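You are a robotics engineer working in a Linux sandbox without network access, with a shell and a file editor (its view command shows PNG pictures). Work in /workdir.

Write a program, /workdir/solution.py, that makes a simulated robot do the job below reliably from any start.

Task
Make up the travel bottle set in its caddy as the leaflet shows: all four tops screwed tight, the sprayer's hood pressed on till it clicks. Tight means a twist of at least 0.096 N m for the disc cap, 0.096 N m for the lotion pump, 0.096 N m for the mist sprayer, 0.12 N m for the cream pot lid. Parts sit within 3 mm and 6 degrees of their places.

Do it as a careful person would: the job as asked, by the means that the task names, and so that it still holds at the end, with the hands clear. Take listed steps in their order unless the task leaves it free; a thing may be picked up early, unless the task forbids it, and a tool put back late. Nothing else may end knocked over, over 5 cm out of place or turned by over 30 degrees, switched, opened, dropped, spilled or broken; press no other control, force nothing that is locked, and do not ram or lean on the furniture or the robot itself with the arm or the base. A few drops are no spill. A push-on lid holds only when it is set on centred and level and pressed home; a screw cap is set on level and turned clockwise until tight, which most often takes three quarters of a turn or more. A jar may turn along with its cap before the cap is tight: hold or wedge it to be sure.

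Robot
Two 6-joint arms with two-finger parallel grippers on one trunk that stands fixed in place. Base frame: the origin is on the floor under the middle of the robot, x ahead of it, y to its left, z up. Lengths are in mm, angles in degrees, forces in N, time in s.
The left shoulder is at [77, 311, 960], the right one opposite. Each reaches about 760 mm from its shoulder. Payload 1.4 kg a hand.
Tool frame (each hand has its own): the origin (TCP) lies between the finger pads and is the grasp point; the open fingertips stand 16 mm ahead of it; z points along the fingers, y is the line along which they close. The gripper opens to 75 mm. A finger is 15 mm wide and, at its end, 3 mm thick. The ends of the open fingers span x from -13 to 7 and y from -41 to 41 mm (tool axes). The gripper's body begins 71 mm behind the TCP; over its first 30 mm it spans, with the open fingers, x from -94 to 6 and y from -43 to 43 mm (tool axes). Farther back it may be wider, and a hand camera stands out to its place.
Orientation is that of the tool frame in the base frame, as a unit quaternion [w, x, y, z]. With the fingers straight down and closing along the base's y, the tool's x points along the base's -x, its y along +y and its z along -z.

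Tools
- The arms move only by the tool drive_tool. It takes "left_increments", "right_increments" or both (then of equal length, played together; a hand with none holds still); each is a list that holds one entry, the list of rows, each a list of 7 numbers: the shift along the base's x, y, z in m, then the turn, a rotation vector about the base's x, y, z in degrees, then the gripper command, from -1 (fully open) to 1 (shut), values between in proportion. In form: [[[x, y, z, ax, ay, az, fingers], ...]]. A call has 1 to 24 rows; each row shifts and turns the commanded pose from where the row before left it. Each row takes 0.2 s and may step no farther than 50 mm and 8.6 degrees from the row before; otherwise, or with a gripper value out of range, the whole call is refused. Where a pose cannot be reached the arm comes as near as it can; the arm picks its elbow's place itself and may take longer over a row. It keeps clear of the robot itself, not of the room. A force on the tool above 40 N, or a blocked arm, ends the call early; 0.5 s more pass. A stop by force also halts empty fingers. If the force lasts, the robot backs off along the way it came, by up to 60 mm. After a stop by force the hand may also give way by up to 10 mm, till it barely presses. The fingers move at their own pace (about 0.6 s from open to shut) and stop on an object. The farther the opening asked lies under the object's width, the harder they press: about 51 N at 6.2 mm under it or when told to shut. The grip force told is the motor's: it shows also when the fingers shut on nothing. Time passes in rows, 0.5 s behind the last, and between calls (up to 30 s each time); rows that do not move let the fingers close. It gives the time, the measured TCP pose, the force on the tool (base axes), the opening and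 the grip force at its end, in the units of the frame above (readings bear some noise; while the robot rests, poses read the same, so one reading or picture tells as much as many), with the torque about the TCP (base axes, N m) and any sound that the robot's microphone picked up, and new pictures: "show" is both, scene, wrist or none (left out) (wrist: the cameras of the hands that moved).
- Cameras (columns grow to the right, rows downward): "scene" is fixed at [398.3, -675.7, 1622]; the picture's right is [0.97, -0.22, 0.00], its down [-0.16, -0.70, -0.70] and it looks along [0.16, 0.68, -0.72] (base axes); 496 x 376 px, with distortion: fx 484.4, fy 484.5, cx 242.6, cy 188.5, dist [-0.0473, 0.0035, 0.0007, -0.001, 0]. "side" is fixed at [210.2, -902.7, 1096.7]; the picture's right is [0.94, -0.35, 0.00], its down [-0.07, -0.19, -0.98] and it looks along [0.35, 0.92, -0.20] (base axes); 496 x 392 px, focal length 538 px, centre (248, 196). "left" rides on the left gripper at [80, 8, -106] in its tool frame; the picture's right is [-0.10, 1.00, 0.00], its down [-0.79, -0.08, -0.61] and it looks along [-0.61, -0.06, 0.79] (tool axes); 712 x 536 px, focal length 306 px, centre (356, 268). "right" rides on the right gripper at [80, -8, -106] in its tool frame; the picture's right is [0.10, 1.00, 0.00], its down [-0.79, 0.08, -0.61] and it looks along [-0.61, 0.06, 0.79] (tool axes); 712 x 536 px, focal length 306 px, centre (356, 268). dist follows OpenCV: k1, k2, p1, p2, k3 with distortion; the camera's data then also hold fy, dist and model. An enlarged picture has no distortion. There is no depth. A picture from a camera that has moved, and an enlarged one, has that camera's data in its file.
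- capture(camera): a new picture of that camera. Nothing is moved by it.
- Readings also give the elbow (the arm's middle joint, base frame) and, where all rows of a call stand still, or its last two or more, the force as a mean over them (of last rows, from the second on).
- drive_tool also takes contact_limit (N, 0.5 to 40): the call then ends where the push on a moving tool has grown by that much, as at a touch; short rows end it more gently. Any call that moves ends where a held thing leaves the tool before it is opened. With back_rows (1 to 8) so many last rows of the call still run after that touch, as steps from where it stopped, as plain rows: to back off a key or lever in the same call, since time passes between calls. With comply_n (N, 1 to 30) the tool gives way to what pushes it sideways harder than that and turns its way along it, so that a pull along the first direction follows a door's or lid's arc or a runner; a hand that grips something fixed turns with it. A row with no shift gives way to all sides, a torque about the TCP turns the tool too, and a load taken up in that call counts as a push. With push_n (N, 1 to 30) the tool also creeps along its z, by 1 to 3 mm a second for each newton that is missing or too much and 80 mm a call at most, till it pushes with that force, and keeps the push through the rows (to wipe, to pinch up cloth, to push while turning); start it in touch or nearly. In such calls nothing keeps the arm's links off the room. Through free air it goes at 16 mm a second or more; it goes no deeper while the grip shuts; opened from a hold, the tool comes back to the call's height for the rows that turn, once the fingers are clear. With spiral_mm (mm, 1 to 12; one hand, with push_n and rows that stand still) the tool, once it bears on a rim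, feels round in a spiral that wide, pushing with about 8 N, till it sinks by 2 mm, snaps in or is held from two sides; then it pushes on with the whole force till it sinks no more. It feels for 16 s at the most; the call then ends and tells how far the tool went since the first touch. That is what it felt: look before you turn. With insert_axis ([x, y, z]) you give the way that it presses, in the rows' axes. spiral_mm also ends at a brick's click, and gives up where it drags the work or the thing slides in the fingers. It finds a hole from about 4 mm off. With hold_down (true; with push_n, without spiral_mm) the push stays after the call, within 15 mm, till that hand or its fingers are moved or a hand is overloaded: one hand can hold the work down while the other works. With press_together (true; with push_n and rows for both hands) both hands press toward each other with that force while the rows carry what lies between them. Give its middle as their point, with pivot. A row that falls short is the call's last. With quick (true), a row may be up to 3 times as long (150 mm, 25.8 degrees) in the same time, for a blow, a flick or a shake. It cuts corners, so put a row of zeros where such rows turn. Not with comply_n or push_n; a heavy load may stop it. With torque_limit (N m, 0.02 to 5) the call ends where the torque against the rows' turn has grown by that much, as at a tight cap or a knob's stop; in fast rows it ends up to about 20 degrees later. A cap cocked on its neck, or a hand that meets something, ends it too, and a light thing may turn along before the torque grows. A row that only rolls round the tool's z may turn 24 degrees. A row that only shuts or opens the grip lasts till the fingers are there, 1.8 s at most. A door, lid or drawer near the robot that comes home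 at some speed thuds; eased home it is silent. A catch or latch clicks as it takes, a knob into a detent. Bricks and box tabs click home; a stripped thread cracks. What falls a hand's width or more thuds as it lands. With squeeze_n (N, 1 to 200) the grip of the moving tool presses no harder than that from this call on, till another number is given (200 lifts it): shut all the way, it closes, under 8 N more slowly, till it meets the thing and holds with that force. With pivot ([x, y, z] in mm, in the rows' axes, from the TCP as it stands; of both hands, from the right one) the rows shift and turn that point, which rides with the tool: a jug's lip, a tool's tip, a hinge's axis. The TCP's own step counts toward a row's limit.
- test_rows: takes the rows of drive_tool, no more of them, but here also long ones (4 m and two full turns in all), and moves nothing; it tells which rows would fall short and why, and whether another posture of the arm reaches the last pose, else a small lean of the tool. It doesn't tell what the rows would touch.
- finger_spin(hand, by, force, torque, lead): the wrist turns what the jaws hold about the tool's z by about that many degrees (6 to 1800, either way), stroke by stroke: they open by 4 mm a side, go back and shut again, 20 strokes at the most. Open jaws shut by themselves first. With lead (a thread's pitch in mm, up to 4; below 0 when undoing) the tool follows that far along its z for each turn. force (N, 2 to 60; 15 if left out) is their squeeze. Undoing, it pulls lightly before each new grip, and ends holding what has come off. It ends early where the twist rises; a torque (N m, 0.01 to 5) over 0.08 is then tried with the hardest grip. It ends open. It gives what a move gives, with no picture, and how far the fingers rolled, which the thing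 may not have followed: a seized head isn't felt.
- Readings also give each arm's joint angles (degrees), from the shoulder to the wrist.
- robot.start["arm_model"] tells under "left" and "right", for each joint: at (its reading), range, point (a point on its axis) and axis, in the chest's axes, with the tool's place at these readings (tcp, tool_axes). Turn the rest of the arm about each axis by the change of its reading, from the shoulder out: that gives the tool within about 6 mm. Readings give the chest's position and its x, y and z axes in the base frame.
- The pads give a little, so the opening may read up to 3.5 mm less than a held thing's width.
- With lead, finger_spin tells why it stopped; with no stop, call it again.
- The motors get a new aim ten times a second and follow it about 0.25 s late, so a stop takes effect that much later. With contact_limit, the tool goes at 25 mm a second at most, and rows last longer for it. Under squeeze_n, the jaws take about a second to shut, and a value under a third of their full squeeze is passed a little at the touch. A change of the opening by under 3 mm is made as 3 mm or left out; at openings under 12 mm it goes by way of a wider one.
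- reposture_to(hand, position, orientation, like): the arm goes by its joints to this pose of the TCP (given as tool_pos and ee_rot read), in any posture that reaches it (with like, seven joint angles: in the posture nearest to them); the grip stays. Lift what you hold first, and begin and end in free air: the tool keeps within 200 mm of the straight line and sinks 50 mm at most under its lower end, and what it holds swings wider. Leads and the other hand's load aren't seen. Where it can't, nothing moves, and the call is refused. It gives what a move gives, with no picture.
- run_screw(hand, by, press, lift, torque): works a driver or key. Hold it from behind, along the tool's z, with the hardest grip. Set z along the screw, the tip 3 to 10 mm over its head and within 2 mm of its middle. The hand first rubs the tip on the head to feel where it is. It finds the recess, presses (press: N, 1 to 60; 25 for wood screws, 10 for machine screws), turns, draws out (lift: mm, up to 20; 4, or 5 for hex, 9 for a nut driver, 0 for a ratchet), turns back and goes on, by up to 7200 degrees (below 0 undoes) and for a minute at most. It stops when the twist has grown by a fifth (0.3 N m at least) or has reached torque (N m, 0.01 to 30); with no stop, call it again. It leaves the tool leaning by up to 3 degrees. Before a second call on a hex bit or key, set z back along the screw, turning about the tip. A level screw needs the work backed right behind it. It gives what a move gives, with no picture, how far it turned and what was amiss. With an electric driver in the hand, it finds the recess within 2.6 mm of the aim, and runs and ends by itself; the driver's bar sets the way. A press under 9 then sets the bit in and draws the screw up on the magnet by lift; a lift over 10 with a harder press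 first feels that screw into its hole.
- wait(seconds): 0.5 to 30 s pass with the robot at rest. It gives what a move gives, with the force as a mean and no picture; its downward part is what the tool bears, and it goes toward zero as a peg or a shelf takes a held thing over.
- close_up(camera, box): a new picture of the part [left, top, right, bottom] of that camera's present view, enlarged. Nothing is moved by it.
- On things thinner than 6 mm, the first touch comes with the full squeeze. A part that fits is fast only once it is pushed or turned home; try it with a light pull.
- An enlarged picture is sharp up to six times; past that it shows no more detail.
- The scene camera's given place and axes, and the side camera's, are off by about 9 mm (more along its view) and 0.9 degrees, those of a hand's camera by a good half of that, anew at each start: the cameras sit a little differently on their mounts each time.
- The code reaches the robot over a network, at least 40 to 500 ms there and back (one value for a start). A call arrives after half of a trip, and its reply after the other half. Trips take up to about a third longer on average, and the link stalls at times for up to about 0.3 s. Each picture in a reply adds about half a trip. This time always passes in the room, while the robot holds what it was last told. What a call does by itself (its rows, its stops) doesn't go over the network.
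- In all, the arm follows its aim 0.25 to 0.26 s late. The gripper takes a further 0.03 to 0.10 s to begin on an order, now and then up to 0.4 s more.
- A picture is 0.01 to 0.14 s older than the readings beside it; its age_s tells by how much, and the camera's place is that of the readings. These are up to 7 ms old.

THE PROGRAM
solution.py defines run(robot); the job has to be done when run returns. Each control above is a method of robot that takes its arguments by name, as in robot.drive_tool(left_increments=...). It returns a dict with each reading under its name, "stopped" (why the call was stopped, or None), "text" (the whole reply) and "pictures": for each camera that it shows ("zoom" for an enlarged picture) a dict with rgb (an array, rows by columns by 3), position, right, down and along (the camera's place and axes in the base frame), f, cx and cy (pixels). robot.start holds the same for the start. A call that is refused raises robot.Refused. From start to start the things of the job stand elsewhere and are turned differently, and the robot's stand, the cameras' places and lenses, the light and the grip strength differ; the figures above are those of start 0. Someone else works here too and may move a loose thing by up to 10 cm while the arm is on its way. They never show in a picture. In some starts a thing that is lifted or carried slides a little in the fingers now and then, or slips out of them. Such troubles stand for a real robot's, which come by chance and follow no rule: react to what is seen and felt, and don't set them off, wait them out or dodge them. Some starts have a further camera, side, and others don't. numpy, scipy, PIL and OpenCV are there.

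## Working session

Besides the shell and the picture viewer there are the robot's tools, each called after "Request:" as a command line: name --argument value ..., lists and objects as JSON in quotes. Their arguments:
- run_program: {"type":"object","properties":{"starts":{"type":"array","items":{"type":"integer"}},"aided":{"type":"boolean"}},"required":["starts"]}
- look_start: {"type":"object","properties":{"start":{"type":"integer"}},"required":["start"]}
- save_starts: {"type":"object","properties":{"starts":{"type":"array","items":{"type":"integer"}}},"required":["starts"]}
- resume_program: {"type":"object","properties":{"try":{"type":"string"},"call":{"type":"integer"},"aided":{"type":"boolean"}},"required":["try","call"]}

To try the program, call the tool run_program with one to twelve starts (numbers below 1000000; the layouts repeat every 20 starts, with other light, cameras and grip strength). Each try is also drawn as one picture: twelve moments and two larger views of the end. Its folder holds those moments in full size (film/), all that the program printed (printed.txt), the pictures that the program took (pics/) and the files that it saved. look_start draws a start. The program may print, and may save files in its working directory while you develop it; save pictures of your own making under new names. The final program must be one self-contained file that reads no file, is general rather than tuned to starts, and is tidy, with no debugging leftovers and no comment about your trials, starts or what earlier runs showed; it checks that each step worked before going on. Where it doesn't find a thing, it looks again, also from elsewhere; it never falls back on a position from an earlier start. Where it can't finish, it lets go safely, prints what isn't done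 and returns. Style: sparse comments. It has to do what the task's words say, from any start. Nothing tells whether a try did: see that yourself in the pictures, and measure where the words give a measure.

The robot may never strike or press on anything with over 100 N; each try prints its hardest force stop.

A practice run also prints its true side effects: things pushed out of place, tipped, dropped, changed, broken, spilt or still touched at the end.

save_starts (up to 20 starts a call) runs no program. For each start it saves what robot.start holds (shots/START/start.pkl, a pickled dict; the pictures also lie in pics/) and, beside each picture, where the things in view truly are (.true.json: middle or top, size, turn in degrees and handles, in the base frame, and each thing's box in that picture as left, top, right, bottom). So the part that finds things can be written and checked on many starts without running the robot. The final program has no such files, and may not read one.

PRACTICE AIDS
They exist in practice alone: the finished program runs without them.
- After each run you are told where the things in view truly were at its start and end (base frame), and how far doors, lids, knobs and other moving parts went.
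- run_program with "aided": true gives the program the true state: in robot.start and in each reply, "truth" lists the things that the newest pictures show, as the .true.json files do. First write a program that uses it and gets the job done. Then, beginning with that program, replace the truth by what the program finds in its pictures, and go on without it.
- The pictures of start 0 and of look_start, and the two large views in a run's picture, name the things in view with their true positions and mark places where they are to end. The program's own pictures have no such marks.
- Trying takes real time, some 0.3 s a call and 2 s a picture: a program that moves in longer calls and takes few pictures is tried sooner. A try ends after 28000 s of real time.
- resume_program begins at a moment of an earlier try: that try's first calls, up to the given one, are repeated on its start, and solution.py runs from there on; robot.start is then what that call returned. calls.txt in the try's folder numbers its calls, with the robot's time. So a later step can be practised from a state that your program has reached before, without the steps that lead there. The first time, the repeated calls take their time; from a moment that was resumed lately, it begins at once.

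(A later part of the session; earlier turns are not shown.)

```bash
cd /workdir && cat src/f_motion.py; cat tools/dev.py tools/full.py tools/build.sh
```

```text
# ---------------------------------------------------------------- moving among the things

PAD_CORNER = np.array([6.7, 0.0, 16.0])
# Where a hand looks at the board from: x, y, z, heading and tilt.
LOOKOUTS = (((-165, 130, 230, -20, 12), (-60, 150, 200, -20, 18), (-130, 60, 190, 5, 30)),
            ((-190, 20, 220, 0, 20), (-110, 240, 200, -45, 25), (-20, 70, 200, -15, 40)))


def grip_pose(place, heading, tilt, height, past):
    """The tool's pose with the pads' lowest corner so high over a place, and so far past it."""
    R = hand_turn(heading, tilt)
    return pose(place + height * UP + past * rot(UP * heading)[:, 0] - R @ PAD_CORNER, R)


def ahead(T):
    """The level direction in which a hand points."""
    return rot(UP * heading_of(T))[:, 0]


def inward(arm, T):
    """The level direction from a pose to the arm's shoulder."""
    return unit((arm.shoulder - T[:3, 3]) * (1, 1, 0))


def drawn_back(arm, T, distances):
    """The pose, then the pose drawn back along the hand and toward the shoulder by each distance."""
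    return [T] + [shifted(T, far * way) for far in distances for way in (-ahead(T), inward(arm, T))]


class Mover(Scene):

    def extent(self, arm, T, opening=None, load=True):
        """Points all over the hand, and over what it holds, at a pose."""
        P = arm.points(opening)
        if arm.held and load:
            tube = grid((0,), (0,), range(-int(TUBE) * (arm.held.name in TUBED), 1, 6))
            P = np.vstack([P, apply(arm.held.local, np.vstack([arm.held.shape.spots, arm.held.shape.corners, tube]))])
        return apply(T, P)

    def clearance(self, arm, T, opening=None, load=True):
        """The least gap between the hand, with what it holds, and anything else."""
        P = self.extent(arm, T, opening, load)
        least = min(40.0, P[:, 2].min() - self.board.place[2] + BOARD[2])
        for thing in self.things:
            if thing.known and arm not in thing.line():
                Q = apply(inv(thing.T), P)
                Q = Q[((Q > thing.shape.corners.min(0) - least) & (Q < thing.shape.corners.max(0) + least)).all(1)]
                if len(Q):
                    least = min([least] + [solid.distance(Q).min() for solid in thing.shape.solids])
        return least

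    def ease(self, arm, poses, opening):
        """How comfortably the hand, without its load, takes these poses; below 0 it cannot."""
        ease = 10.0
        for T in poses:
            ease = min(ease, arm.room(T) - 3)
            if ease >= 0:
                ease = min(ease, 3 * (self.clearance(arm, T, opening, load=False) - 2))
            if ease < 0:
                break
        return ease

    def access(self, arm, T, opening):
        """How comfortably the open hand gets to a pose and away, and the pose that it comes from."""
        ease, back = self.ease(arm, [T], opening), -ahead(T)
        shifts = -55 * T[:3, 2], 45 * UP + 20 * back, 55 * back + 15 * UP, 55 * UP, 50 * UP + 15 * inward(arm, T)
        best = (-99, shifted(T, shifts[0]))
        for k, shift in enumerate(shifts):
            if ease - k / 2 > best[0]:
                way = self.ease(arm, between(T, shifted(T, shift), 12), opening)
                best = max(best, (min(ease, way) - k / 2, shifted(T, shift)), key=first)
        return best

    def raised(self, arm, T, height):
        """The pose moved up, and back as far as the reach asks, till hand and load are so high over the board."""
        lift = max(0.0, self.board.place[2] + height - self.extent(arm, T)[:, 2].min())
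        return max(drawn_back(arm, shifted(T, lift * UP), range(20, 161, 20)), key=lambda P: min(arm.room(P), 3))

    def route(self, arm, goal, straight):
        """A short clear way to the goal: straight if that is allowed, or up, across and down."""
        stops, top = [arm.T, goal], max(arm.T[2, 3], goal[2, 3])
        ends = [(T[:3, 3], self.clearance(arm, T) - 1.5, arm.room(T) - 1) for T in stops]
        ways = [(0, (0, 1))] * straight
        for lift in (0, 15, 30, 50, 75, 100, 130):
            k = len(stops)
            for T in stops[:2]:
                stops += drawn_back(arm, shifted(T, (top + lift - T[2, 3]) * UP), (40, 90, 150))
            ways += [(1 + lift + 12 * (i + j), (0, k + i, k + 7 + j, 1)) for i in range(7) for j in range(7)]

        @cache
        def leg(i, j, margin):
            """The steps from stop to stop, or None. Near its ends a way may be as cramped as they are."""
            path = between(stops[i], stops[j]) if norm(gap(stops[i], stops[j])) > 1 else []
            for T in path[::-3] + path:
                needs = np.min([(margin, 0)] + [np.add(least, 0.15 * norm(T[:3, 3] - end)) for end, *least in ends], 0)
                if self.clearance(arm, T) < needs[0] or arm.room(T) < needs[1]:
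                    return None
            return path
        for margin, (_, way) in product((14, 7, 2), sorted(ways)):
            legs = list(zip(way, way[1:]))
            if all(leg(i, j, margin) is not None for i, j in legs[::2] + legs[1::2]):
                return [T for i, j in legs for T in leg(i, j, margin)]
        raise Trouble(f'no clear way for the {arm.name} arm')

    def travel(self, arm, goal, straight=True):
        path = self.route(arm, goal, straight)
        if path:
            arm.glide(path)

    def park(self, arm):
        goal = pose(arm.shoulder + (310, 70 * arm.sign, 20), hand_turn(0, 60))
        if norm(gap(goal, arm.T)) > 40:
            self.travel(arm, goal, straight=False)

    def make_way(self, arm):
        self.park(self.right if arm is self.left else self.left)

    def calibrate(self):
        """Finds each camera's seat on its hand, and the board."""
        stands = ((330, 60, 30, 70), (270, 130, 60, 85), (330, 0, 70, 50))

        def go(arm, x, y, z, tilt):
            arm.glide(between(arm.T, pose(arm.shoulder + (x, y * arm.sign, z), hand_turn(0, tilt)), 30, 6))
        for arm in self.arms:
            if not any(go(arm, *stand) or self.find_mount(arm) for stand in stands):
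                raise Trouble(f"the {arm.name} hand's fingers were not seen")
        for stand in stands[1:] + stands[:1]:
            if self.find_board():
                return
            for arm in self.arms:
                go(arm, *stand)
        raise Trouble('the board was not found')

    def overview(self, lookouts):
        """Views of the whole board, by both hands."""
        views = []
        for arm in sorted(self.arms, key=lambda arm: abs(arm.T[1, 3])):
            self.make_way(arm)
            for x, y, z, heading, tilt in lookouts:
                place = apply(self.board.T, (x, y * arm.sign, z))
                self.travel(arm, self.raised(arm, pose(place, hand_turn(heading * arm.sign, tilt)), 150), False)
                views.append(self.look(arm).freeze())
        return views

    def review(self, views):
        """Forgets the things that the views do not show where they are taken to be."""
        totals = {thing: np.zeros(4) for thing in views[0].things[1:]}
        for view in views:
            view.fit(view.eye.T, totals)
            for thing, total in totals.items():
                shown, share = view.share(thing)
                total += shown, shown * share, thing.support, thing.support * thing.match
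        say('   review', *['%s %.2f/%.1f %.2f/%d' % (t.name, v[1] / (v[0] + .01), v[0], v[3] / (v[2] + 1), v[2]) for t, v in totals.items()])
        for thing, (shown, gain, support, hits) in totals.items():
            colour, edges = (gain + 0.1) / (shown + 0.5), (hits + 30) / (support + 50)
            if thing.known and (edges < 0.35 if thing.rest is not None else edges + colour / 2 < 0.6):
                thing.lose()

    def survey(self):
        """Finds all things that are not where they were last seen."""
        views = []
        for lookouts in LOOKOUTS:
            views += self.overview(lookouts)
            self.review(views)
            for thing in self.things[1:]:
                if thing.local is None and (thing.name not in TUBED or self.block.known):
                    if self.search(views, thing) and thing.name == 'pump':
                        self.find_nozzle(views)
            self.review(views)
            missing = [thing.name for thing in self.things if not thing.known]
            if not missing:
                return
        raise Trouble('not found: ' + ', '.join(missing))


# ================================================================ dev hooks
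import pickle, time, os, traceback, sys
np.set_printoptions(precision=2, suppress=True, linewidth=220)
exec(open('/workdir/tools/draw.py').read())
LOG = open('log.txt', 'w')
def say(*a): print(*a, file=LOG, flush=True)
_print = print
def print(*a, **k):
    _print(*a, **k)
    if 'file' not in k: _print('PRINT', *a, file=LOG, flush=True)
Job.done=property(lambda S:{t.name for t in S.things if t.done},lambda S,v:[setattr(t,'done',t.name in v) for t in S.things])
class Spy:
    def __init__(s, robot):
        s.r, s.start, s.Refused, s.n, s.t = robot, robot.start, robot.Refused, 0, 0; s.truth = None
        s.f = open('calls.pkl', 'wb'); s.keep('start', {}, robot.start)
    def keep(s, name, k, r):
        r = dict(r); r['pictures'] = {c: {a: b for a, b in p.items() if a != 'rgb'} for c, p in (r.get('pictures') or {}).items()}
        pickle.dump((name, k, r), s.f); s.f.flush()
    def __getattr__(s, name):
        def call(**k):
            r = getattr(s.r, name)(**k); s.n += 1; s.keep(name, k, r); s.t = r.get('time', s.t); s.truth = r.get('truth')
            extra = {a: b for a, b in r.items() if a not in s.start and a not in ('truth','stops so far','taken') and 'mean force' not in a and 'joints allow' not in a and b}
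            if r.get('stopped') or (extra and name not in('capture','close_up')): say('  #%d' % s.n, name, 'stopped:', r.get('stopped'), extra)
            return r
        return call
TRUE=dict(green='green refill bottle',orange='orange refill bottle',blue='blue refill bottle',pot='pink cream pot',disc='disc cap',pump='lotion pump',sprayer='mist sprayer',hood='sprayer hood',lid='cream pot lid',caddy='bottle caddy')
_look = Scene.look
def look(self, eye, *things, **k):
    pickle.dump(dict(snapshot(self),arm=eye.name,named=[t.name for t in things]),LOOKS); LOOKS.flush()
    T0, before = eye.T, {t: t.T for t in self.things if t.known}; t0 = time.time()
    v = _look(self, eye, *things, **k); n = self.robot.n
    say('#%d t=%.0f look %s innov' % (n, self.robot.t, eye.name), gap(eye.T, T0), 'all %.2f' % v.match(), ' '.join('%s:%.2f/%d%s' % (t.name, t.match, t.support, gap(t.T, before[t]).round(1) if t in things or t.parent is eye else '') for t in v.things if t.support and (t in things or t.match < .6 or t.parent is eye or t is self.board)), '%.1fs' % (time.time() - t0))
    tr=getattr(self.robot,'truth',None) or []; tr=tr['things'] if isinstance(tr,dict) else tr
    for t in v.things:
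        for d in tr:
            if d['name']==TRUE.get(t.name) and (t in things or t.parent is eye):
                B=pose((575,25,748))@inv(self.board.T)@t.T; mid=t.shape.middle*(t.name not in('pump','sprayer'))+(t.name in('pump','sprayer'))*np.array([0,0,-12.])
                say('      %s est-true'%t.name,(apply(B,mid)-d['centre']).round(1),'lean %.1f/%s'%(lean_of(B),d.get('tilt')),'yaw %.0f/%s'%(yaw_of(B),d.get('yaw')),d.get('foot_top_z'))
    os.makedirs('ov', exist_ok=True)
    cv2.imwrite('ov/%03d.jpg' % n, overlay(v)[:, :, ::-1], [1, 85])
    return v
Scene.look = look
LOOKS=open('looks.pkl','wb')
def snapshot(S):
    return dict(n=S.robot.n, things={t.name: (t.local, t.parent and t.parent.name, t.slack, t.rest, t.depth) for t in S.things},
        arms={a.name: {k: (v if k != 'held' else v and v.name) for k, v in vars(a).items() if k not in ('robot', 'reply')} for a in S.arms},
        done=S.done, holes={t.name: h.offset for t, h in S.holes.items()})
def save_state(S, tag):
    pickle.dump(snapshot(S), open('state_%s.pkl' % tag, 'wb'))
    say('STATE', tag, 'call', S.robot.n)
def load_state(S, path):
    d = pickle.load(open(path, 'rb')); nodes = {**S.named, 'left': S.left, 'right': S.right, None: None}
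    for k, (l, p, sl, r, dp) in d['things'].items(): t = S.named[k]; t.local, t.parent, t.slack, t.rest, t.depth = l, nodes[p], sl, r, dp
    for a in S.arms: vars(a).update(d['arms'][a.name]); a.held = nodes[a.held]
    S.done = d['done']; S.holes = {S.named[k]: Spot(S.block, o, TUBE) for k, o in d['holes'].items()}
def guarded(f):
    def run(robot):
        try: f(Spy(robot))
        except Exception: say(traceback.format_exc()); print(traceback.format_exc()[-200:])
    return run
def resume(robot,cls,run,tag,base=None):
    g={}; src=open('/workdir/tools/rep.py').read(); exec('import glob,pickle,os,cv2\n'+src[src.index('def calls'):],g)
    S=cls(g['Replay']('/workdir/runs/'+(base or run))); load_state(S,'/workdir/runs/%s/state_%s.pkl'%(run,tag)); S.robot=robot
    for a in S.arms: a.robot=robot
    robot.n=pickle.load(open('/workdir/runs/%s/state_%s.pkl'%(run,tag),'rb'))['n']
    return S
run = guarded(run)
#!/bin/bash
# usage: build.sh [extra files...]  -> solution.py
cd /workdir; cat src/[a-h]_*.py "$@" > solution.py; python -c "import ast;ast.parse(open('solution.py').read())"
```

```bash
cd /workdir && cat src/g_handle.py
```

```text
# ---------------------------------------------------------------- taking, carrying and setting down

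class Grip(NamedTuple):
    height: float  # of the pads' corner, over the thing's origin
    past: float  # how far that corner reaches past the thing's axis
    width: float
    opening: float
    squeeze: float


GRIPS = {'green': Grip(42, 8, 34, 58, 30), 'orange': Grip(42, 8, 34, 58, 30), 'blue': Grip(42, 8, 34, 58, 30),
         'pot': Grip(27, 8, 42, 62, 30), 'disc': Grip(4, 2, 25.5, 46, 20), 'lid': Grip(4, 2, 42, 58, 20),
         'pump': Grip(4, 0, 26, 58, 20), 'sprayer': Grip(4, 2, 26, 46, 20), 'hood': Grip(9, 2, 26, 46, 8)}
TILTS = (50, 56, 44, 62, 38, 70, 30, 76, 20)
HEADINGS = np.arange(-112, 113, 4)
FLEX = 0.55  # mm by which the readings sink for each N that the hand bears


def downward(force):
    return np.array([0, 0, -force, 0, 0, 0.0])


class Spot(NamedTuple):
    """A place on a base. A thing has to come straight down to it by its depth, at a multiple of its step in yaw.

    With a drop, the thing is let go that high over the place, and may lean as it is let go.
    """
    base: Thing
    offset: np.ndarray
    depth: float
    step: float = 4
    drop: float = 0
    lean: float = 0

    def pose(self, yaw, height=0.0):
        return self.base.T @ upright(self.offset + height * UP, yaw)


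class Handler(Mover):

    def watch(self, arm, *things, least=0.45):
        """Looks, and makes sure that the things are where they are taken to be."""
        view = self.look(arm, *things)
        for thing in things:
            if thing.support > 60 and thing.match < least and view.share(thing)[1] < 0.35:
                say('      share', thing.name, '%.2f %.2f match %.2f' % (*view.share(thing), thing.match))
                raise Trouble(f'the {thing.name} is not where it was')
        return view

    def hold_pose(self, thing, heading, tilt):
        grip = GRIPS[thing.name]
        if thing.period == 90:
            heading += wrap(yaw_of(thing.T) - heading, 90)
        return grip_pose(thing.place, heading, tilt, grip.height, grip.past)

    @staticmethod
    def nozzle_gap(thing, T):
        """By how much the fingers miss the pump's nozzle as they close; 4 mm are plenty."""
        if thing.name != 'pump':
            return 4
        fingers = np.vstack([solid.skin(2)[0] for solid in hand_solids(26)[:4:2]])
        return min(4, thing.shape.solids[-1].distance(apply(inv(thing.T) @ T, fingers)).min())

    def pick(self, arm, thing, tilt):
        """The best heading from which to take the thing at this tilt: (ease, heading)."""
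        headings = wrap(yaw_of(thing.T), 90) + np.array([-90, 0, 90]) if thing.period == 90 else HEADINGS[::2]
        best, opening, rise = (-1.0, 0), GRIPS[thing.name].opening, (thing.depth + 12) * UP
        poses = [self.hold_pose(thing, heading, tilt) for heading in headings]
        rated = [(self.ease(arm, [T, shifted(T, rise)], opening), heading, T) for heading, T in zip(headings, poses)]
        for ease, heading, T in sorted(rated, key=lambda r: abs(r[1]) / 100 - r[0]):
            if ease > best[0] + 1 and self.nozzle_gap(thing, T) > 3:
                best = max(best, (min(ease, self.access(arm, T, opening)[0]), heading), key=first)
        return best

    def landing(self, arm, thing, local, spot):
        """The best yaw for the thing, held like this, at the spot: (ease, yaw). Tops get room to turn clockwise."""
        opening, best, was = GRIPS[thing.name].opening, (-1.0, 0), (thing.local, thing.parent)
        thing.parent = None
        for yaw in np.arange(0, 360, spot.step):
            thing.local = spot.pose(yaw, spot.drop)
            T = thing.local @ inv(local)
            if abs(heading_of(T)) < 115:
                ease = self.ease(arm, [T, shifted(T, (max(spot.depth - spot.drop, 0) + 12) * UP)], opening)
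                bonus = 0.01 * heading_of(T) if spot.base in self.things[3:] else -0.01 * abs(heading_of(T))
                if ease >= 0 and min(ease, 8) + bonus > best[0]:
                    ease = min(ease, self.access(arm, T, opening)[0])
                    if ease >= 0:
                        best = max(best, (max(0, min(ease, 8) + bonus), yaw), key=first)
        thing.local, thing.parent = was
        return best

    def plan(self, thing, spot):
        """The arm, heading and tilt with which the thing can be taken to the spot, or None."""
        best = (-9, None)
        for tilt, arm in product(TILTS, self.arms):
            cost = abs(tilt - TILTS[0]) / 8
            ease, heading = self.pick(arm, thing, tilt) if 8 - cost > best[0] else (-1, 0)
            if ease >= 0:
                ease = min(ease, self.landing(arm, thing, inv(self.hold_pose(thing, heading, tilt)) @ thing.T, spot)[0])
            if ease >= 0:
                best = max(best, (min(ease, 8) - cost, (arm, heading, tilt)), key=first)
        return best[1]

    def free_spots(self, thing):
        """Spots on the front of the board with nothing near, the most open first."""
        others = np.vstack([apply(inv(self.board.T) @ t.T, t.shape.spots) for t in self.things[1:]
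                            if t.known and thing not in t.line()])
        places = grid(range(-110, 1, 25), range(-200, 201, 25), (0,))
        room = np.array([np.linalg.norm(others[:, :2] - place[:2], axis=1).min() for place in places])
        merit = np.minimum(room, 75) - 0.1 * np.linalg.norm(places - (-70, 25, 0), axis=1)
        return [Spot(self.board, places[k], 0, 15) for k in np.argsort(-merit) if room[k] > 45][:14]

    def relay(self, thing, spot):
        """A free spot from which the thing can be taken to the spot, and the plan for getting it there."""
        for stop in self.free_spots(thing) if thing.name not in TUBED else ():
            was = thing.local, thing.parent
            thing.local, thing.parent = stop.pose(0), None
            onward = self.plan(thing, spot)
            thing.local, thing.parent = was
            plan = onward and self.plan(thing, stop)
            if plan:
                return stop, plan
        raise Trouble(f'no way to bring the {thing.name} to its place')

    def approach(self, arm, thing, heading, tilt):
        """Brings the open fingers round the thing, looking at it on the way."""
        opening = GRIPS[thing.name].opening

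        def stand():
            ease, T = self.access(arm, self.hold_pose(thing, heading, tilt), opening)
            if ease < -3:
                raise Trouble(f'no room to grip the {thing.name}')
            return T
        self.make_way(arm)
        arm.fingers(opening)
        above = self.raised(arm, stand(), thing.shape.corners[:, 2].max() + 10)
        self.travel(arm, above, straight=False)
        self.watch(arm, *thing.line()[::-1], least=0.45 if thing.parent else 0.6)
        if norm(gap(stand(), arm.T)) > 12:
            self.travel(arm, stand())
            self.watch(arm, thing)
        arm.glide(between(arm.T, self.hold_pose(thing, heading, tilt), 10, 3))
        self.watch(arm, thing)
        arm.settle(self.hold_pose(thing, heading, tilt))

    def close_on(self, arm, thing, squeeze):
        """Shuts the fingers on the thing, anew if the hand has strayed meanwhile."""
        goal, grip = arm.T, GRIPS[thing.name]
        for last in (False, False, True):
            arm.fingers(0, squeeze)
            if not self.grips(arm, thing):
                raise Trouble(f'the fingers did not close on the {thing.name}')
            say('      closed', thing.name, arm.opening, gap(arm.T, goal))
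            if last or norm(gap(arm.T, goal)[:3]) < 4:
                return
            self.open(arm, thing)
            arm.settle(goal)

    @staticmethod
    def grips(arm, thing):
        return -4 < arm.opening - GRIPS[thing.name].width < 0.7

    @staticmethod
    def open(arm, thing):
        arm.relax()
        arm.fingers(GRIPS[thing.name].opening)
        arm.held = None

    def take(self, thing, arm, heading, tilt):
        """Grips the thing and lifts it free. The pads centre it and square it up."""
        self.approach(arm, thing, heading, tilt)
        self.close_on(arm, thing, GRIPS[thing.name].squeeze)
        if thing.parent is self.block:
            self.holes[thing] = Spot(self.block, thing.local[:3, 3], TUBE)
        local = inv(arm.T) @ thing.T
        axis = unit(local[:3, 2] * (1, 0, 1))
        level = np.c_[np.cross((0, 1, 0), axis), (0, 1, 0), axis]
        yaw = yaw_of(level.T @ local[:3, :3])
        yaw -= wrap(yaw, 90) * (thing.period == 90)
        thing.seat(arm, pose(local[:3, 3] * (1, 0, 1), level @ rot(UP * yaw)), GRIPPED)
        arm.held = thing
        arm.glide(between(arm.T, shifted(arm.T, (thing.depth + 12) * UP), 8))

    def check_hold(self, arm, *things, least=2.5):
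        """Looks at the things and at what the hand holds. Gives whether that has slid in the fingers."""
        thing = arm.held
        if not self.grips(arm, thing):
            raise Trouble(f'the {thing.name} has slipped out of the fingers')
        view, middle = self.watch(arm, *things), pose(thing.shape.middle)
        held, best = view.state(), (thing.match + 0.1, None)
        if thing.match > 0.8 and norm(gap(thing.local @ middle, thing.rest @ middle)) < 2:
            return False
        if thing.match > 0.8:
            best = (thing.match - 0.03, None)
        thing.slack = SLIPPED
        for turn in (None, 0, 18, -18):
            if best[1] is None or best[0] < 0.85:
                if turn is not None:
                    thing.local = turn_about(np.zeros(3), (0, turn, 0)) @ thing.rest
                    view.snap(thing, 1.3)
                view.fit(arm.T, ())
                say('      hold', thing.name, turn, 'match %.2f -> %.2f' % (held[1][self.things.index(thing)][1], thing.match), gap(thing.local @ middle, thing.rest @ middle))
                if thing.match > max(best[0], 0.68) and thing.support > 40:
                    best = (thing.match, thing.local)
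                view.restore(held)
        thing.slack = GRIPPED
        if best[1] is None or norm(gap(best[1] @ middle, thing.rest @ middle)) < least:
            return False
        say('SLID', thing.name, gap(best[1] @ middle, thing.rest @ middle))
        thing.seat(arm, best[1], GRIPPED)
        return True

    def sink(self, arm, goal, force, lowest=-9):
        """Lowers the hand through goal(height) till it bears the force, and eases off. Gives the height reached."""
        def height():
            return arm.T[2, 3] - goal(0)[2, 3]
        aim, push = height(), 0
        while push < force and height() > lowest:
            before = height()
            if push or before - aim > 4:
                aim, push = before, max(push + 1.5, 2)
            else:
                aim -= 4
            if arm.follow([goal(aim)], [downward(push)]):
                raise Trouble(f'the {arm.name} arm was stopped on its way down')
            say('      sink %.1f aim %.1f' % (height(), aim), gap(arm.T, goal(height())), push)
            if push and before - height() > 2.5:
                aim, push = height(), 0
        reached = height() + FLEX * push
        arm.relax()
        return reached

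    def deliver(self, arm, spot):
        """Lowers the held thing onto the spot. Gives False where it cannot get there as it is held."""
        thing = arm.held
        bases = [t for t in spot.base.line()[::-1] if t is not self.board]
        aims = [0, 0, 2, -2, 3.5, -3.5]  # a camera is least sure along its view, so later tries differ along it

        def hold():
            return thing.local @ pose(R=rot(spot.lean * thing.local[1, :3]))

        def goal(height):
            T = spot.pose(yaw, height) @ inv(hold())
            return shifted(T, aims[0] * ahead(T))

        def stays_at(height):
            if norm(gap(goal(height), arm.T)) > 15:
                self.travel(arm, goal(height))
            else:
                arm.settle(goal(height), tries=2)
            return not self.check_hold(arm, *bases)

        def lower():
            """Gives the height at which the thing has stuck, or about 0."""
            if thing.name in TUBED:
                arm.follow(between(arm.T, goal(spot.depth - 18), 4))
                if arm.T[2, 3] > goal(spot.depth - 9)[2, 3]:
                    return spot.depth
                arm.glide(between(arm.T, goal(max(spot.drop, 22)), 6))
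                if not spot.drop and self.check_hold(arm, *bases, least=5):
                    return 22
                arm.settle(goal(max(spot.drop, 18)))
            if not spot.drop:
                return self.sink(arm, goal, 4)
            arm.settle(goal(spot.drop))
            return 0
        for _ in range(10):
            ease, yaw = self.landing(arm, thing, hold(), spot)
            if ease < 0:
                return False
            top = max(spot.depth, spot.drop)
            if stays_at(top + 12) and stays_at(top + 5):
                arm.settle(goal(top + 3))
                height = lower()
                say('   landed', thing.name, '%.1f' % height, aims[0])
                if not self.grips(arm, thing):
                    raise Trouble(f'the {thing.name} has slipped out of the fingers')
                if height < 2.8:
                    return True
                arm.glide(between(arm.T, shifted(arm.T, (spot.depth + 10 - height) * UP), 8))
                aims.append(aims.pop(0))
        raise Trouble(f'the {thing.name} does not go down into its place')

    def withdraw(self, arm):
        arm.glide(between(arm.T, self.access(arm, arm.T, arm.opening)[1], 10))

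    def set_down(self, arm, *stops):
        """Stands the held thing on the board, or in its hole in the block, to be gripped anew."""
        thing = arm.held
        spots = [self.holes[thing]] if thing.name in TUBED else [*stops, *self.free_spots(thing)]
        leans = (0, 7, -7) if thing.shape.middle[2] > 30 else (0, 7, -7, 14, -14, 21, -21)
        ways = product((0, 8, 18, 30), (0,)) if thing.name in TUBED else [(0, 0)] + [(4 + abs(a) / 4, a) for a in leans]
        spot = next((spot for (drop, lean), spot in product(ways, spots)
                     if self.deliver(arm, spot._replace(drop=drop, lean=lean))), None)
        if spot is None:
            raise Trouble(f'no place to set the {thing.name} down')
        self.open(arm, thing)
        yaw = yaw_of(thing.T)
        if thing.name in TUBED:
            thing.put(upright(spot.pose(0)[:3, 3], yaw), self.block, STANDING, TUBE)
        else:
            thing.put(upright((*thing.place[:2], self.board.place[2]), yaw))
        self.withdraw(arm)
        self.watch(arm, thing)

    def bring(self, thing, spot):
        """Takes the thing, unless a hand has it, and lowers it onto the spot. Gives the arm, which still holds it."""
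        for _ in range(6):
            arm, stop = thing.parent, spot
            if arm not in self.arms:
                plan = self.plan(thing, spot)
                if not plan:
                    stop, plan = self.relay(thing, spot)
                arm = plan[0]
                say('PLAN', thing.name, arm.name, plan[1:], stop.base.name, stop.offset)
                self.take(thing, *plan)
                self.check_hold(arm)
            self.make_way(arm)
            if stop is spot and self.deliver(arm, spot):
                thing.depth = spot.depth
                return arm
            self.set_down(arm, *[stop] * (stop is not spot))
        raise Trouble(f'the {thing.name} could not be brought to its place')

    def retreat(self, arm):
        """Gets the hand, with what it still holds, up and out from among the things."""
        if arm.held and not self.grips(arm, arm.held):
            say('DROPPED', arm.held.name)
            arm.held.lose()
            arm.held = None
        arm.relax()
        if arm.held:
            lifts = [shifted(arm.T, lift * UP) for lift in range(0, 81, 10)]
            arm.glide(between(arm.T, next((T for T in lifts if self.clearance(arm, T) > 8), lifts[-1]), 8))
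        elif self.clearance(arm, arm.T) < 15:
            if arm.grip == 0 and arm.opening > 5:
                arm.fingers(arm.opening + 18)
            self.withdraw(arm)
        self.travel(arm, self.raised(arm, arm.T, 130), straight=False)
```

```bash
cd /workdir && cat src/h_job.py; cat tools/dry.py tools/lk.py tools/rep.py tools/sm.sh
```

```text
# ---------------------------------------------------------------- the job

class Thread(NamedTuple):
    flask: str
    start: float  # the top's height on the flask when it is set on
    depth: float
    tilt: float  # of the hand that turns it
    tight: float  # N m


THREADS = {'disc': Thread('green', 82.8, 6, 50, 0.096), 'pump': Thread('orange', 82.8, 6 + TUBE, 60, 0.096),
           'sprayer': Thread('blue', 82.8, 6 + TUBE, 50, 0.096), 'lid': Thread('pot', 46.8, 4.5, 50, 0.12)}
PITCH, THREAD_LENGTH = 3.0, 6.0
HOOD_SET, HOOD_HOME = 18.4, 17.4  # heights on the sprayer
STEPS = ('green', 'orange', 'blue', 'pot', 'disc', 'pump', 'sprayer', 'hood', 'lid')


class Job(Handler):

    def __init__(self, robot):
        super().__init__(robot)
        self.holes = {}

    def seat(self, thing):
        """Puts a bottle or the pot into its pocket."""
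        y, _, top = POCKETS[thing.name]
        if thing.parent is not self.caddy:
            spot = Spot(self.caddy, np.array([0, y, CADDY_FLOOR]), top - CADDY_FLOOR, 90)
            arm = self.bring(thing, spot)
            self.open(arm, thing)
            thing.seat(self.caddy, upright(spot.offset), SEATED)
            self.withdraw(arm)
            self.watch(arm, self.caddy, thing)

    def swing(self, top):
        """The arm, the tilt and the run of headings that give the longest stroke on the top."""
        best = (0, None)
        for tilt, arm in product(TILTS[:6], self.arms):
            run = []
            for heading in HEADINGS:
                clear = self.ease(arm, [self.hold_pose(top, heading, tilt)], GRIPS[top.name].opening) > 2
                run = run + [heading] if clear else []
                best = max(best, (4 * len(run) - 2 * abs(tilt - THREADS[top.name].tilt), (arm, tilt, run)), key=first)
        if best[0] < 8:
            raise Trouble(f'no room to turn the {top.name}')
        return best[1]

    def stroke(self, arm, top, readings):
        """Turns the held top clockwise as far as the hand has room. Gives the angle, and whether it is tight.

        The twist is read against the usual reading of earlier strokes. It climbs steeply at the
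        thread's end, and stays level above the least twist where the caddy turns along.
        """
        start, axis, least = arm.T, top.parent.place, THREADS[top.name].tight
        turned, twists, tight = 0, [0, 0], False

        def goal(angle):
            return shifted(turn_about(axis, -angle * UP) @ start, -PITCH * angle / 360 * UP)
        while not tight:
            steps = [1.5] if max(twists[-2:]) > 0.06 else [3] if len(twists) < 4 else [3, 6, 9, 12]
            angles = list(takewhile(lambda angle: self.ease(arm, [goal(angle)], GRIPS[top.name].opening) >= 0,
                                    np.add(turned, steps)))
            if not angles:
                break
            turned, path = angles[-1], [goal(angle) for angle in angles[::-2][::-1]]
            if arm.follow(path, [downward(2)] * len(path)):
                raise Trouble(f'the {arm.name} arm was stopped while turning the {top.name}')
            twists.append(arm.twist - np.median(readings))
            if twists[-1] < 0.06:
                readings.append(arm.twist)
            lasting = min(twists[-16:]) > 0.06 and np.median(twists[-16:]) > least + 0.02
            tight = lasting or twists[-2] > least + 0.02 and twists[-1] > least + 0.09
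        say('   stroke', top.name, turned, np.array(twists[2:]), 'base %.2f' % np.median(readings), arm.opening)
        self.open(arm, top)
        top.seat(top.parent, nudged(top.local, (0, 0, -PITCH * turned / 360, 0, 0, -turned)), THREADED)
        return turned, tight

    @staticmethod
    def circle(arm, top, goal):
        """Swings the open fingers round the top to the goal."""
        angle = heading_of(arm.T) - heading_of(goal)
        arm.glide([turn_about(top.place, a * UP) @ goal for a in np.linspace(angle, 0, 2 + int(abs(angle) / 5))[1:]])

    def gauge(self, arm, top):
        """Looks how the top stands on its thread. Gives its height."""
        view = self.watch(arm, self.caddy, top)
        if top.name == 'pump':
            self.find_nozzle([view], 54)
        top.rest = upright(top.local[2, 3] * UP, yaw_of(top.local))
        say('   height %.1f' % top.local[2, 3], 'yaw %.0f' % yaw_of(top.local), 'caddy', self.caddy.place, '%.1f' % yaw_of(self.caddy.T))
        return top.local[2, 3]

    def regrip(self, top, arm, tilt, run):
        """Grips the top as early in the swing as a nozzle lets it."""
        def free(heading):
            return self.nozzle_gap(top, self.hold_pose(top, heading, tilt))
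        for _ in range(3):
            heading = max(run[:0:-1], key=free)
            self.circle(arm, top, self.hold_pose(top, heading, tilt))
            self.gauge(arm, top)
            if free(heading) > 1:
                arm.settle(self.hold_pose(top, heading, tilt))
                return self.close_on(arm, top, 40)
        raise Trouble(f'no grip on the {top.name}')

    def set_on(self, top):
        """Sets a top on its flask and gives it the first stroke."""
        thread = THREADS[top.name]
        flask = self.named[thread.flask]
        arm = self.bring(top, Spot(flask, thread.start * UP, thread.depth))
        save_state(self, top.name + '_on')
        top.seat(flask, upright(thread.start * UP, yaw_of(inv(flask.T) @ top.T)), THREADED)
        arm.held, start = None, arm.T
        self.stroke(arm, top, [0.04] * 3)
        self.circle(arm, top, start)
        self.withdraw(arm)
        self.watch(arm, *top.line()[::-1])

    def screw(self, top):
        """Screws a top on, till it is tight and has sunk by the thread's length."""
        thread, readings, total, stops = THREADS[top.name], [0.04] * 3, 0, 0
        if top.parent is not self.named[thread.flask]:
            self.set_on(top)
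        arm, tilt, run = self.swing(top)
        say('SWING', arm.name, tilt, run[0], run[-1])
        middle = run[len(run) // 2]
        self.approach(arm, top, middle, tilt)
        while stops < 3 and total < 1100:
            self.regrip(top, arm, tilt, run)
            turned, tight = self.stroke(arm, top, readings)
            total, stops = total + max(turned, 20), (stops + 1) * tight
            if tight and self.gauge(arm, top) < thread.start - THREAD_LENGTH + 0.6:
                break
        self.circle(arm, top, self.hold_pose(top, middle, tilt))
        self.withdraw(arm)
        self.watch(arm, *top.line()[::-1])
        say('TIGHT', top.name, stops, total, 'height %.1f' % top.local[2, 3], 'caddy', self.caddy.place, yaw_of(self.caddy.T))
        if not stops or top.local[2, 3] > thread.start - 1.5:
            raise Trouble(f'the {top.name} does not screw down')

    def cover(self, hood):
        """Sets the hood on the sprayer and presses it home."""
        sprayer = self.named['sprayer']
        if hood.parent is not sprayer:
            arm = self.bring(hood, Spot(sprayer, HOOD_SET * UP, 36.2 - HOOD_SET))
            self.open(arm, hood)
            hood.seat(sprayer, upright(HOOD_SET * UP), PERCHED)
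            self.withdraw(arm)
            self.watch(arm, self.caddy, hood)
            save_state(self, 'hood_on')
        self.press(hood)

    def press(self, hood):
        """Presses on the middle of the hood with the shut fingertips, harder each time, till it clicks."""
        def goal(height, heading, tilt):
            return grip_pose(hood.place, heading, tilt, hood.shape.corners[:, 2].max() + height, 0)

        def merit(arm, heading, tilt):
            ease = self.ease(arm, [goal(height, heading, tilt) for height in (4, 20)], 0)
            bearing = np.degrees(np.arctan2(*(hood.place - arm.shoulder)[1::-1]))
            return min(ease, 4) - tilt / 3 - abs(heading - bearing) / 5 - 100 * (ease < 1)
        arm, *stance = best = max(product(self.arms, HEADINGS, range(30, 71, 4)), key=lambda choice: merit(*choice))
        if merit(*best) < -99:
            raise Trouble('the hood is out of reach')
        say('PRESS', arm.name, stance)
        self.make_way(arm)
        arm.fingers(0, 20)
        push = np.r_[0.08 * ahead(goal(0, *stance)) - UP, 0, 0, 0]
        for force in (17, 20, 23, 26):
            self.travel(arm, goal(14, *stance))
            self.watch(arm, self.caddy, hood)
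            say('   hood', hood.local[:3, 3], lean_of(hood.T))
            arm.settle(goal(4, *stance))
            touch = goal(self.sink(arm, lambda height: goal(height, *stance), 3) - 0.5, *stance)
            forces = [*np.linspace(0, force, 10)[1:], *[force] * 4, *np.linspace(force, 0, 6)[1:]]
            arm.follow([touch] * len(forces), [f * push for f in forces])
            clicked = 'snap' in arm.heard or 'click' in arm.heard
            say('   press', force, gap(arm.T, touch), arm.heard)
            arm.glide(between(arm.T, goal(14, *stance), 8))
            if clicked:
                hood.seat(hood.parent, upright(HOOD_HOME * UP), PERCHED)
                self.withdraw(arm)
                self.watch(arm, self.caddy, hood)
                say('HOOD', hood.local[:3, 3], lean_of(hood.T))
                return
        raise Trouble('the hood does not click')

    def undone(self):
        return [name for name in STEPS if not self.named[name].done]

    def work(self):
        """Does the steps in their order. It looks everything over at the start, after a trouble and at the end."""
        self.calibrate()
        troubles = []
        for _ in range(20):
            try:
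                for arm in self.arms:
                    self.retreat(arm)
                self.survey()
                if not self.undone():
                    return
                for name in self.undone():
                    step = self.seat if name in POCKETS else self.screw if name in THREADS else self.cover
                    step(self.named[name])
                    self.named[name].done = True
                    save_state(self, name)
            except Trouble as trouble:
                say('TROUBLE', self.undone()[:1], trouble)
                troubles.append(self.undone())
                if troubles.count(self.undone()) > 5:
                    raise

    def stand_down(self):
        """Sets down whatever a hand holds, and takes the hands away."""
        for arm in self.arms if self.board.known else ():
            try:
                self.retreat(arm)
                if arm.held:
                    self.set_down(arm)
                self.park(arm)
            except Trouble as trouble:
                print(f'The {arm.name} hand is not clear: {trouble}.')


def run(robot):
    job = Job(robot)
    try:
        job.work()
    except (Trouble, robot.Refused) as trouble:
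        print(f'Stopped: {trouble}.')
    job.stand_down()
    print('Not done: ' + ', '.join(job.undone()) + '.' if job.undone() else 'The set is made up.')
"""kinematic dry run: dry.py RUN seed [p_move p_slide p_drop]"""
import sys; sys.path.insert(0,'/workdir/tools')
from lk import *
import rep,traceback
def main(run,seed,pm=.15,ps=.06,pd=.01,verbose=False):
    rng=np.random.default_rng(seed)
    S=next(looks(run,lambda d:d['named']==['green']))[0]
    log=[]; stat=dict(calls=0,rows=0,looks=0,minclear=99,minroom=99)
    def say(*a):
        s=' '.join(map(str,a)).replace('np.float64','').replace('np.int64','')
        if s[:4] in('PLAN','SWIN','PRES','TROU','SLID','DROP','WARN','MOVE','TIGH'): log.append(s); verbose and print(s,flush=True)
    rep.say=say; angle={}
    # another stand of the robot
    D=shifted(turn_about(S.board.place,UP*rng.normal(0,2)),rng.normal(0,1,3)*(8,10,8))
    for t in S.things:
        if t.parent is None: t.move(D@t.T)
    def near(arm):
        c=[t for t in S.things[3:] if t.known and t.name in GRIPS]
        t=min(c,key=lambda t:norm(apply(arm.T,PAD_CORNER)-t.place-GRIPS[t.name].height*UP))
        return t if norm(apply(arm.T,PAD_CORNER)-t.place-GRIPS[t.name].height*UP)<20 and not (t.name=='hood' and t.parent is S.named['sprayer']) else None
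    def follow(arm,path,push=None):
        stat['calls']+=1; stat['rows']+=len(path)+2
        h0=heading_of(arm.T); top=near(arm) if arm.grip==0 and not arm.held and arm.opening>5 else None
        if path:
            fine=[T for a,b in zip([arm.T]+path,path) for T in between(a,b,10,3)]
            if arm.grip>0 or arm.held:
                c=min(S.clearance(arm,T,load=not arm.held or (len(path)>8 and traceback.extract_stack()[-4].name not in ("take","deliver","lower","retreat"))) for T in fine[::2]+fine[-1:])
                if c<0 : say('WARN clearance %.1f'%c,arm.name,traceback.extract_stack()[-3].name,traceback.extract_stack()[-4].name)
                stat['minclear']=min(stat['minclear'],round(c,1))
            r=min(arm.room(T) for T in fine[::3]+fine[-1:]); stat['minroom']=min(stat['minroom'],round(r,1))
            if r<-2: say('WARN room %.1f'%r,arm.name,traceback.extract_stack()[-3].name,traceback.extract_stack()[-4].name)
            arm.reading=arm.command=arm.reading_for(shifted(path[-1],rng.normal(0,1,3)*(.5,.6,.8)))
        arm.T,arm.slope=arm.model(arm.reading,arm.play); arm.lead=np.zeros(6); arm.droop=np.zeros(6); arm.heard='snap'
        arm.twist=.04+rng.normal(0,.02)
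        if top and top.name in THREADS and top.parent in S.things[3:]:
            a=angle[top]=angle.get(top,0)+h0-heading_of(arm.T)
            arm.twist+=np.clip((a-693)/15,0,1)*THREADS[top.name].tight*1.25+np.clip((a-720)*.04,0,.15)
            if a>722: S.caddy.move(turn_about(top.place,-UP*(a-722)*.7)@shifted(S.caddy.T,rng.normal(0,1,3)*(1,1,0))); angle[top]=722
        if arm.held and len(path)>6 and rng.random()<pd and arm.held.name not in TUBED:
            t=arm.held; arm.opening=0; lost[t]=place(t); return 'the held thing left the tool'
    def fingers(arm,opening,squeeze=None):
        stat['calls']+=1; stat['rows']+=5; arm.grip=opening; t=arm.held or near(arm)
        arm.opening=opening or (GRIPS[t.name].width-.8 if t and t not in lost else 0)
    lost={}
    def place(t):
        for _ in range(999):
            a=rng.uniform(0,7); p=t.place+rng.uniform(50,100)*np.array([np.cos(a),np.sin(a),0]); p[2]=S.board.place[2]
            q=apply(inv(S.board.T),p)
            if (np.abs(q[:2])<(130,240)).all() and all(np.linalg.norm(apply(o.T,o.shape.spots)[:,:2]-p[:2],axis=1).min()>40 for o in S.things[1:] if o is not t and o.known): break
        say('MOVE',t.name,q.round()); return upright(p,rng.uniform(-45,45))
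    class V:
        def freeze(s): return s
    def look(arm,*things): stat['looks']+=1; return V()
    moved=set()
    def watch(arm,*things,least=0):
        stat['looks']+=1
        t=things[-1] if things else None
        if least==.6 and t not in moved and t.name in GRIPS:
            moved.add(t)
            if rng.random()<pm: t.move(place(t)); raise Trouble('moved')
    def check_hold(arm,*things,least=0):
        t=arm.held; stat['looks']+=1
        if not S.grips(arm,t): raise Trouble('slipped')
        if rng.random()<ps and not least:
            k=rng.choice([.3,1]); a=rng.choice([-1,1,1])*k*rng.uniform(10,20)
            t.seat(arm,shifted(turn_about(np.zeros(3),(0,-a,0))@t.local,arm.T[2,:3]*(1,0,1)*-k*rng.uniform(2,7)*min(1,t.shape.middle[2]/20+.3)),GRIPPED); say('SLID',t.name,round(a)); return True
    def sink(arm,goal,force,lowest=0): follow(arm,[goal(0)]); stat['calls']+=5; return 0
    def review(views):
        for t,T in lost.items(): t.put(T)
        lost.clear()
    Arm.follow=follow; Arm.fingers=fingers
    S.look=look; S.watch=watch; S.check_hold=check_hold; S.sink=sink; S.review=review; S.find_nozzle=lambda *a:None; S.calibrate=lambda:None
    t0=time.time(); err=None
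    try: S.work(); S.stand_down()
    except Trouble as e: err='FAILED '+str(e)
    except Exception: err='CRASH '+traceback.format_exc()
    odd=[l for l in log if l[:4] in('TROU','WARN') and 'moved' not in l]
    print(run,seed,err or 'ok',stat,'plans',sum(l[:4]=='PLAN' for l in log),'caddy %.0f'%wrap(yaw_of(S.caddy.T)-yaw_of(S.board.T)),'%.0fs'%(time.time()-t0),flush=True)
    if not verbose and (err or odd):
        for i,l in enumerate(log):
            if l in odd or l[:4] in('MOVE','SLID') or (i+1<len(log) and log[i+1] in odd): print('      ',l[:150])
if __name__=='__main__':
    if sys.argv[1]=='many':
        for seed in range(int(sys.argv[2]),int(sys.argv[3])): main('021_start'+'012568'[seed%6],seed,*map(float,sys.argv[4:]))
    else: main(sys.argv[1],int(sys.argv[2]),*map(float,sys.argv[3:]),verbose=True)
"""iterate over the dumped looks of a run with the current src"""
from rep import *
import rep
rep.say=lambda *a:None; rep.save_state=lambda *a:None
TRUE=dict(green='green refill bottle',orange='orange refill bottle',blue='blue refill bottle',pot='pink cream pot',disc='disc cap',pump='lotion pump',sprayer='mist sprayer',hood='sprayer hood',lid='cream pot lid',caddy='bottle caddy')
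def looks(run,want=lambda d:True):
    R=Replay('/workdir/runs/'+run); S=Job(R); nodes={**S.named,'left':S.left,'right':S.right,None:None}
    for d in calls(R.run+'/looks.pkl'):
        if d['n']+1>=len(R.C) or R.C[d['n']+1][0]!='capture' or not want(d): continue
        def reset(d=d):
            e=pickle.loads(pickle.dumps(d))
            for k,(l,p,sl,r,dp) in e['things'].items(): t=S.named[k]; t.local,t.parent,t.slack,t.rest,t.depth=l,nodes[p],sl,r,dp
            for a in S.arms: vars(a).update(e['arms'][a.name]); a.held=nodes[a.held]
            S.done=e['done']; S.holes={S.named[k]:Spot(S.block,o,TUBE) for k,o in e['holes'].items()}; R.n=e['n']
        reset()
        tr=R.C[d['n']+1][2].get('truth') or []; tr=tr['things'] if isinstance(tr,dict) else tr
        truth={k:t for k,v in TRUE.items() for t in tr if t['name']==v}
        yield S,nodes[d['arm']],[S.named[k] for k in d['named']],truth,d,reset
def world(S,t): return pose((575,25,748))@inv(S.board.T)@t.T
"""offline helpers: from rep import *"""
import glob,pickle,os,sys,time
for _f in sorted(glob.glob('/workdir/src/[a-h]_*.py')): exec(compile(open(_f).read(),_f,'exec'))
exec(open('/workdir/tools/draw.py').read())
np.set_printoptions(precision=2, suppress=True, linewidth=220)
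Job.done=property(lambda S:{t.name for t in S.things if t.done},lambda S,v:[setattr(t,'done',t.name in v) for t in S.things])
def calls(p):
    f=open(p,'rb')
    while 1:
        try: yield pickle.load(f)
        except EOFError: return
class Replay:
    Refused=RuntimeError
    def __init__(s,run):
        s.run=run; s.C=list(calls(run+'/calls.pkl')); s.n=0; s.t=0; s.files={}; seen={}
        for i,(name,k,r) in enumerate(s.C):
            for c in r['pictures']:
                fs=sorted(glob.glob('%s/pics/*_%s*.png'%(run,c)),key=lambda f:int(os.path.basename(f).split('_')[0])); s.files[i,c]=fs[seen.get(c,0)] if seen.get(c,0)<len(fs) else None; seen[c]=seen.get(c,0)+1
        s.start=s.get(0)
    def get(s,i):
        r=dict(s.C[i][2]); r['pictures']={c:dict(p,rgb=cv2.imread(s.files[i,c])[:,:,::-1].copy()) for c,p in r['pictures'].items()}; return r
    def __getattr__(s,name):
        def call(**k):
            s.n+=1; assert s.C[s.n][0]==name,(s.n,name,s.C[s.n][0]); return s.get(s.n)
        return call
#!/bin/bash
# summary of a run: sm.sh NNN [extra regex]
for d in /workdir/runs/$1_start*; do echo "== $d $(tail -1 $d/calls.txt 2>/dev/null)"; grep -E "PRINT|TROUBLE|DROPPED|TIGHT|HOOD|stopped: [a-z]|Trouble:|Error|SLID${2:+|$2}" $d/log.txt | sed 's/np.float64//g; s/np.int64//g' | cut -c1-${W:-190}; done
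```

```bash
cd /workdir && ls runs | tail -30; ls runs/022_start2; tail -5 runs/022_start2/log.txt | cut -c1-200; cat runs/022_start2/printed.txt | tail; tail -3 runs/022_start2/calls.txt; du -sh runs; df -h /workdir | tail -1; cat /sys/fs/cgroup/memory.max /sys/fs/cgroup/memory.events /sys/fs/cgroup/memory.peak 2>/dev/null; dmesg 2>/dev/null | tail -5
```

```text
015_start2
015_start4
016_start0
016_start1
016_start3
016_start5
016_start6
016_start7
017_start7
018_start7
019_start7
020_start7
021_start0
021_start1
021_start2
021_start5
021_start6
021_start8
022_start1
022_start10
022_start11
022_start12
022_start13
022_start2
022_start3
022_start4
022_start6
022_start7
022_start8
022_start9
calls.pkl
calls.txt
film
film.png
log.txt
looks.pkl
ov
pics
printed.txt
solution.py
#26 t=50 look left innov [-0.56 -2.49  0.56 -0.25  0.24  0.06] all 0.89 board:0.91/189 6.7s
#28 t=54 look left innov [ 0.53 -0.22 -0.59  0.19  0.   -0.1 ] all 0.75 board:0.76/160 4.6s
   review
   search caddy 4.55 [655.  95.   0.]
   search block 3.93 [ 665. -145.    0.]
26 50.6 s capture
27 54.4 s drive_tool
28 54.6 s capture
2.1G	runs
/dev/vda        252G  3.7G   78G   5% /
```

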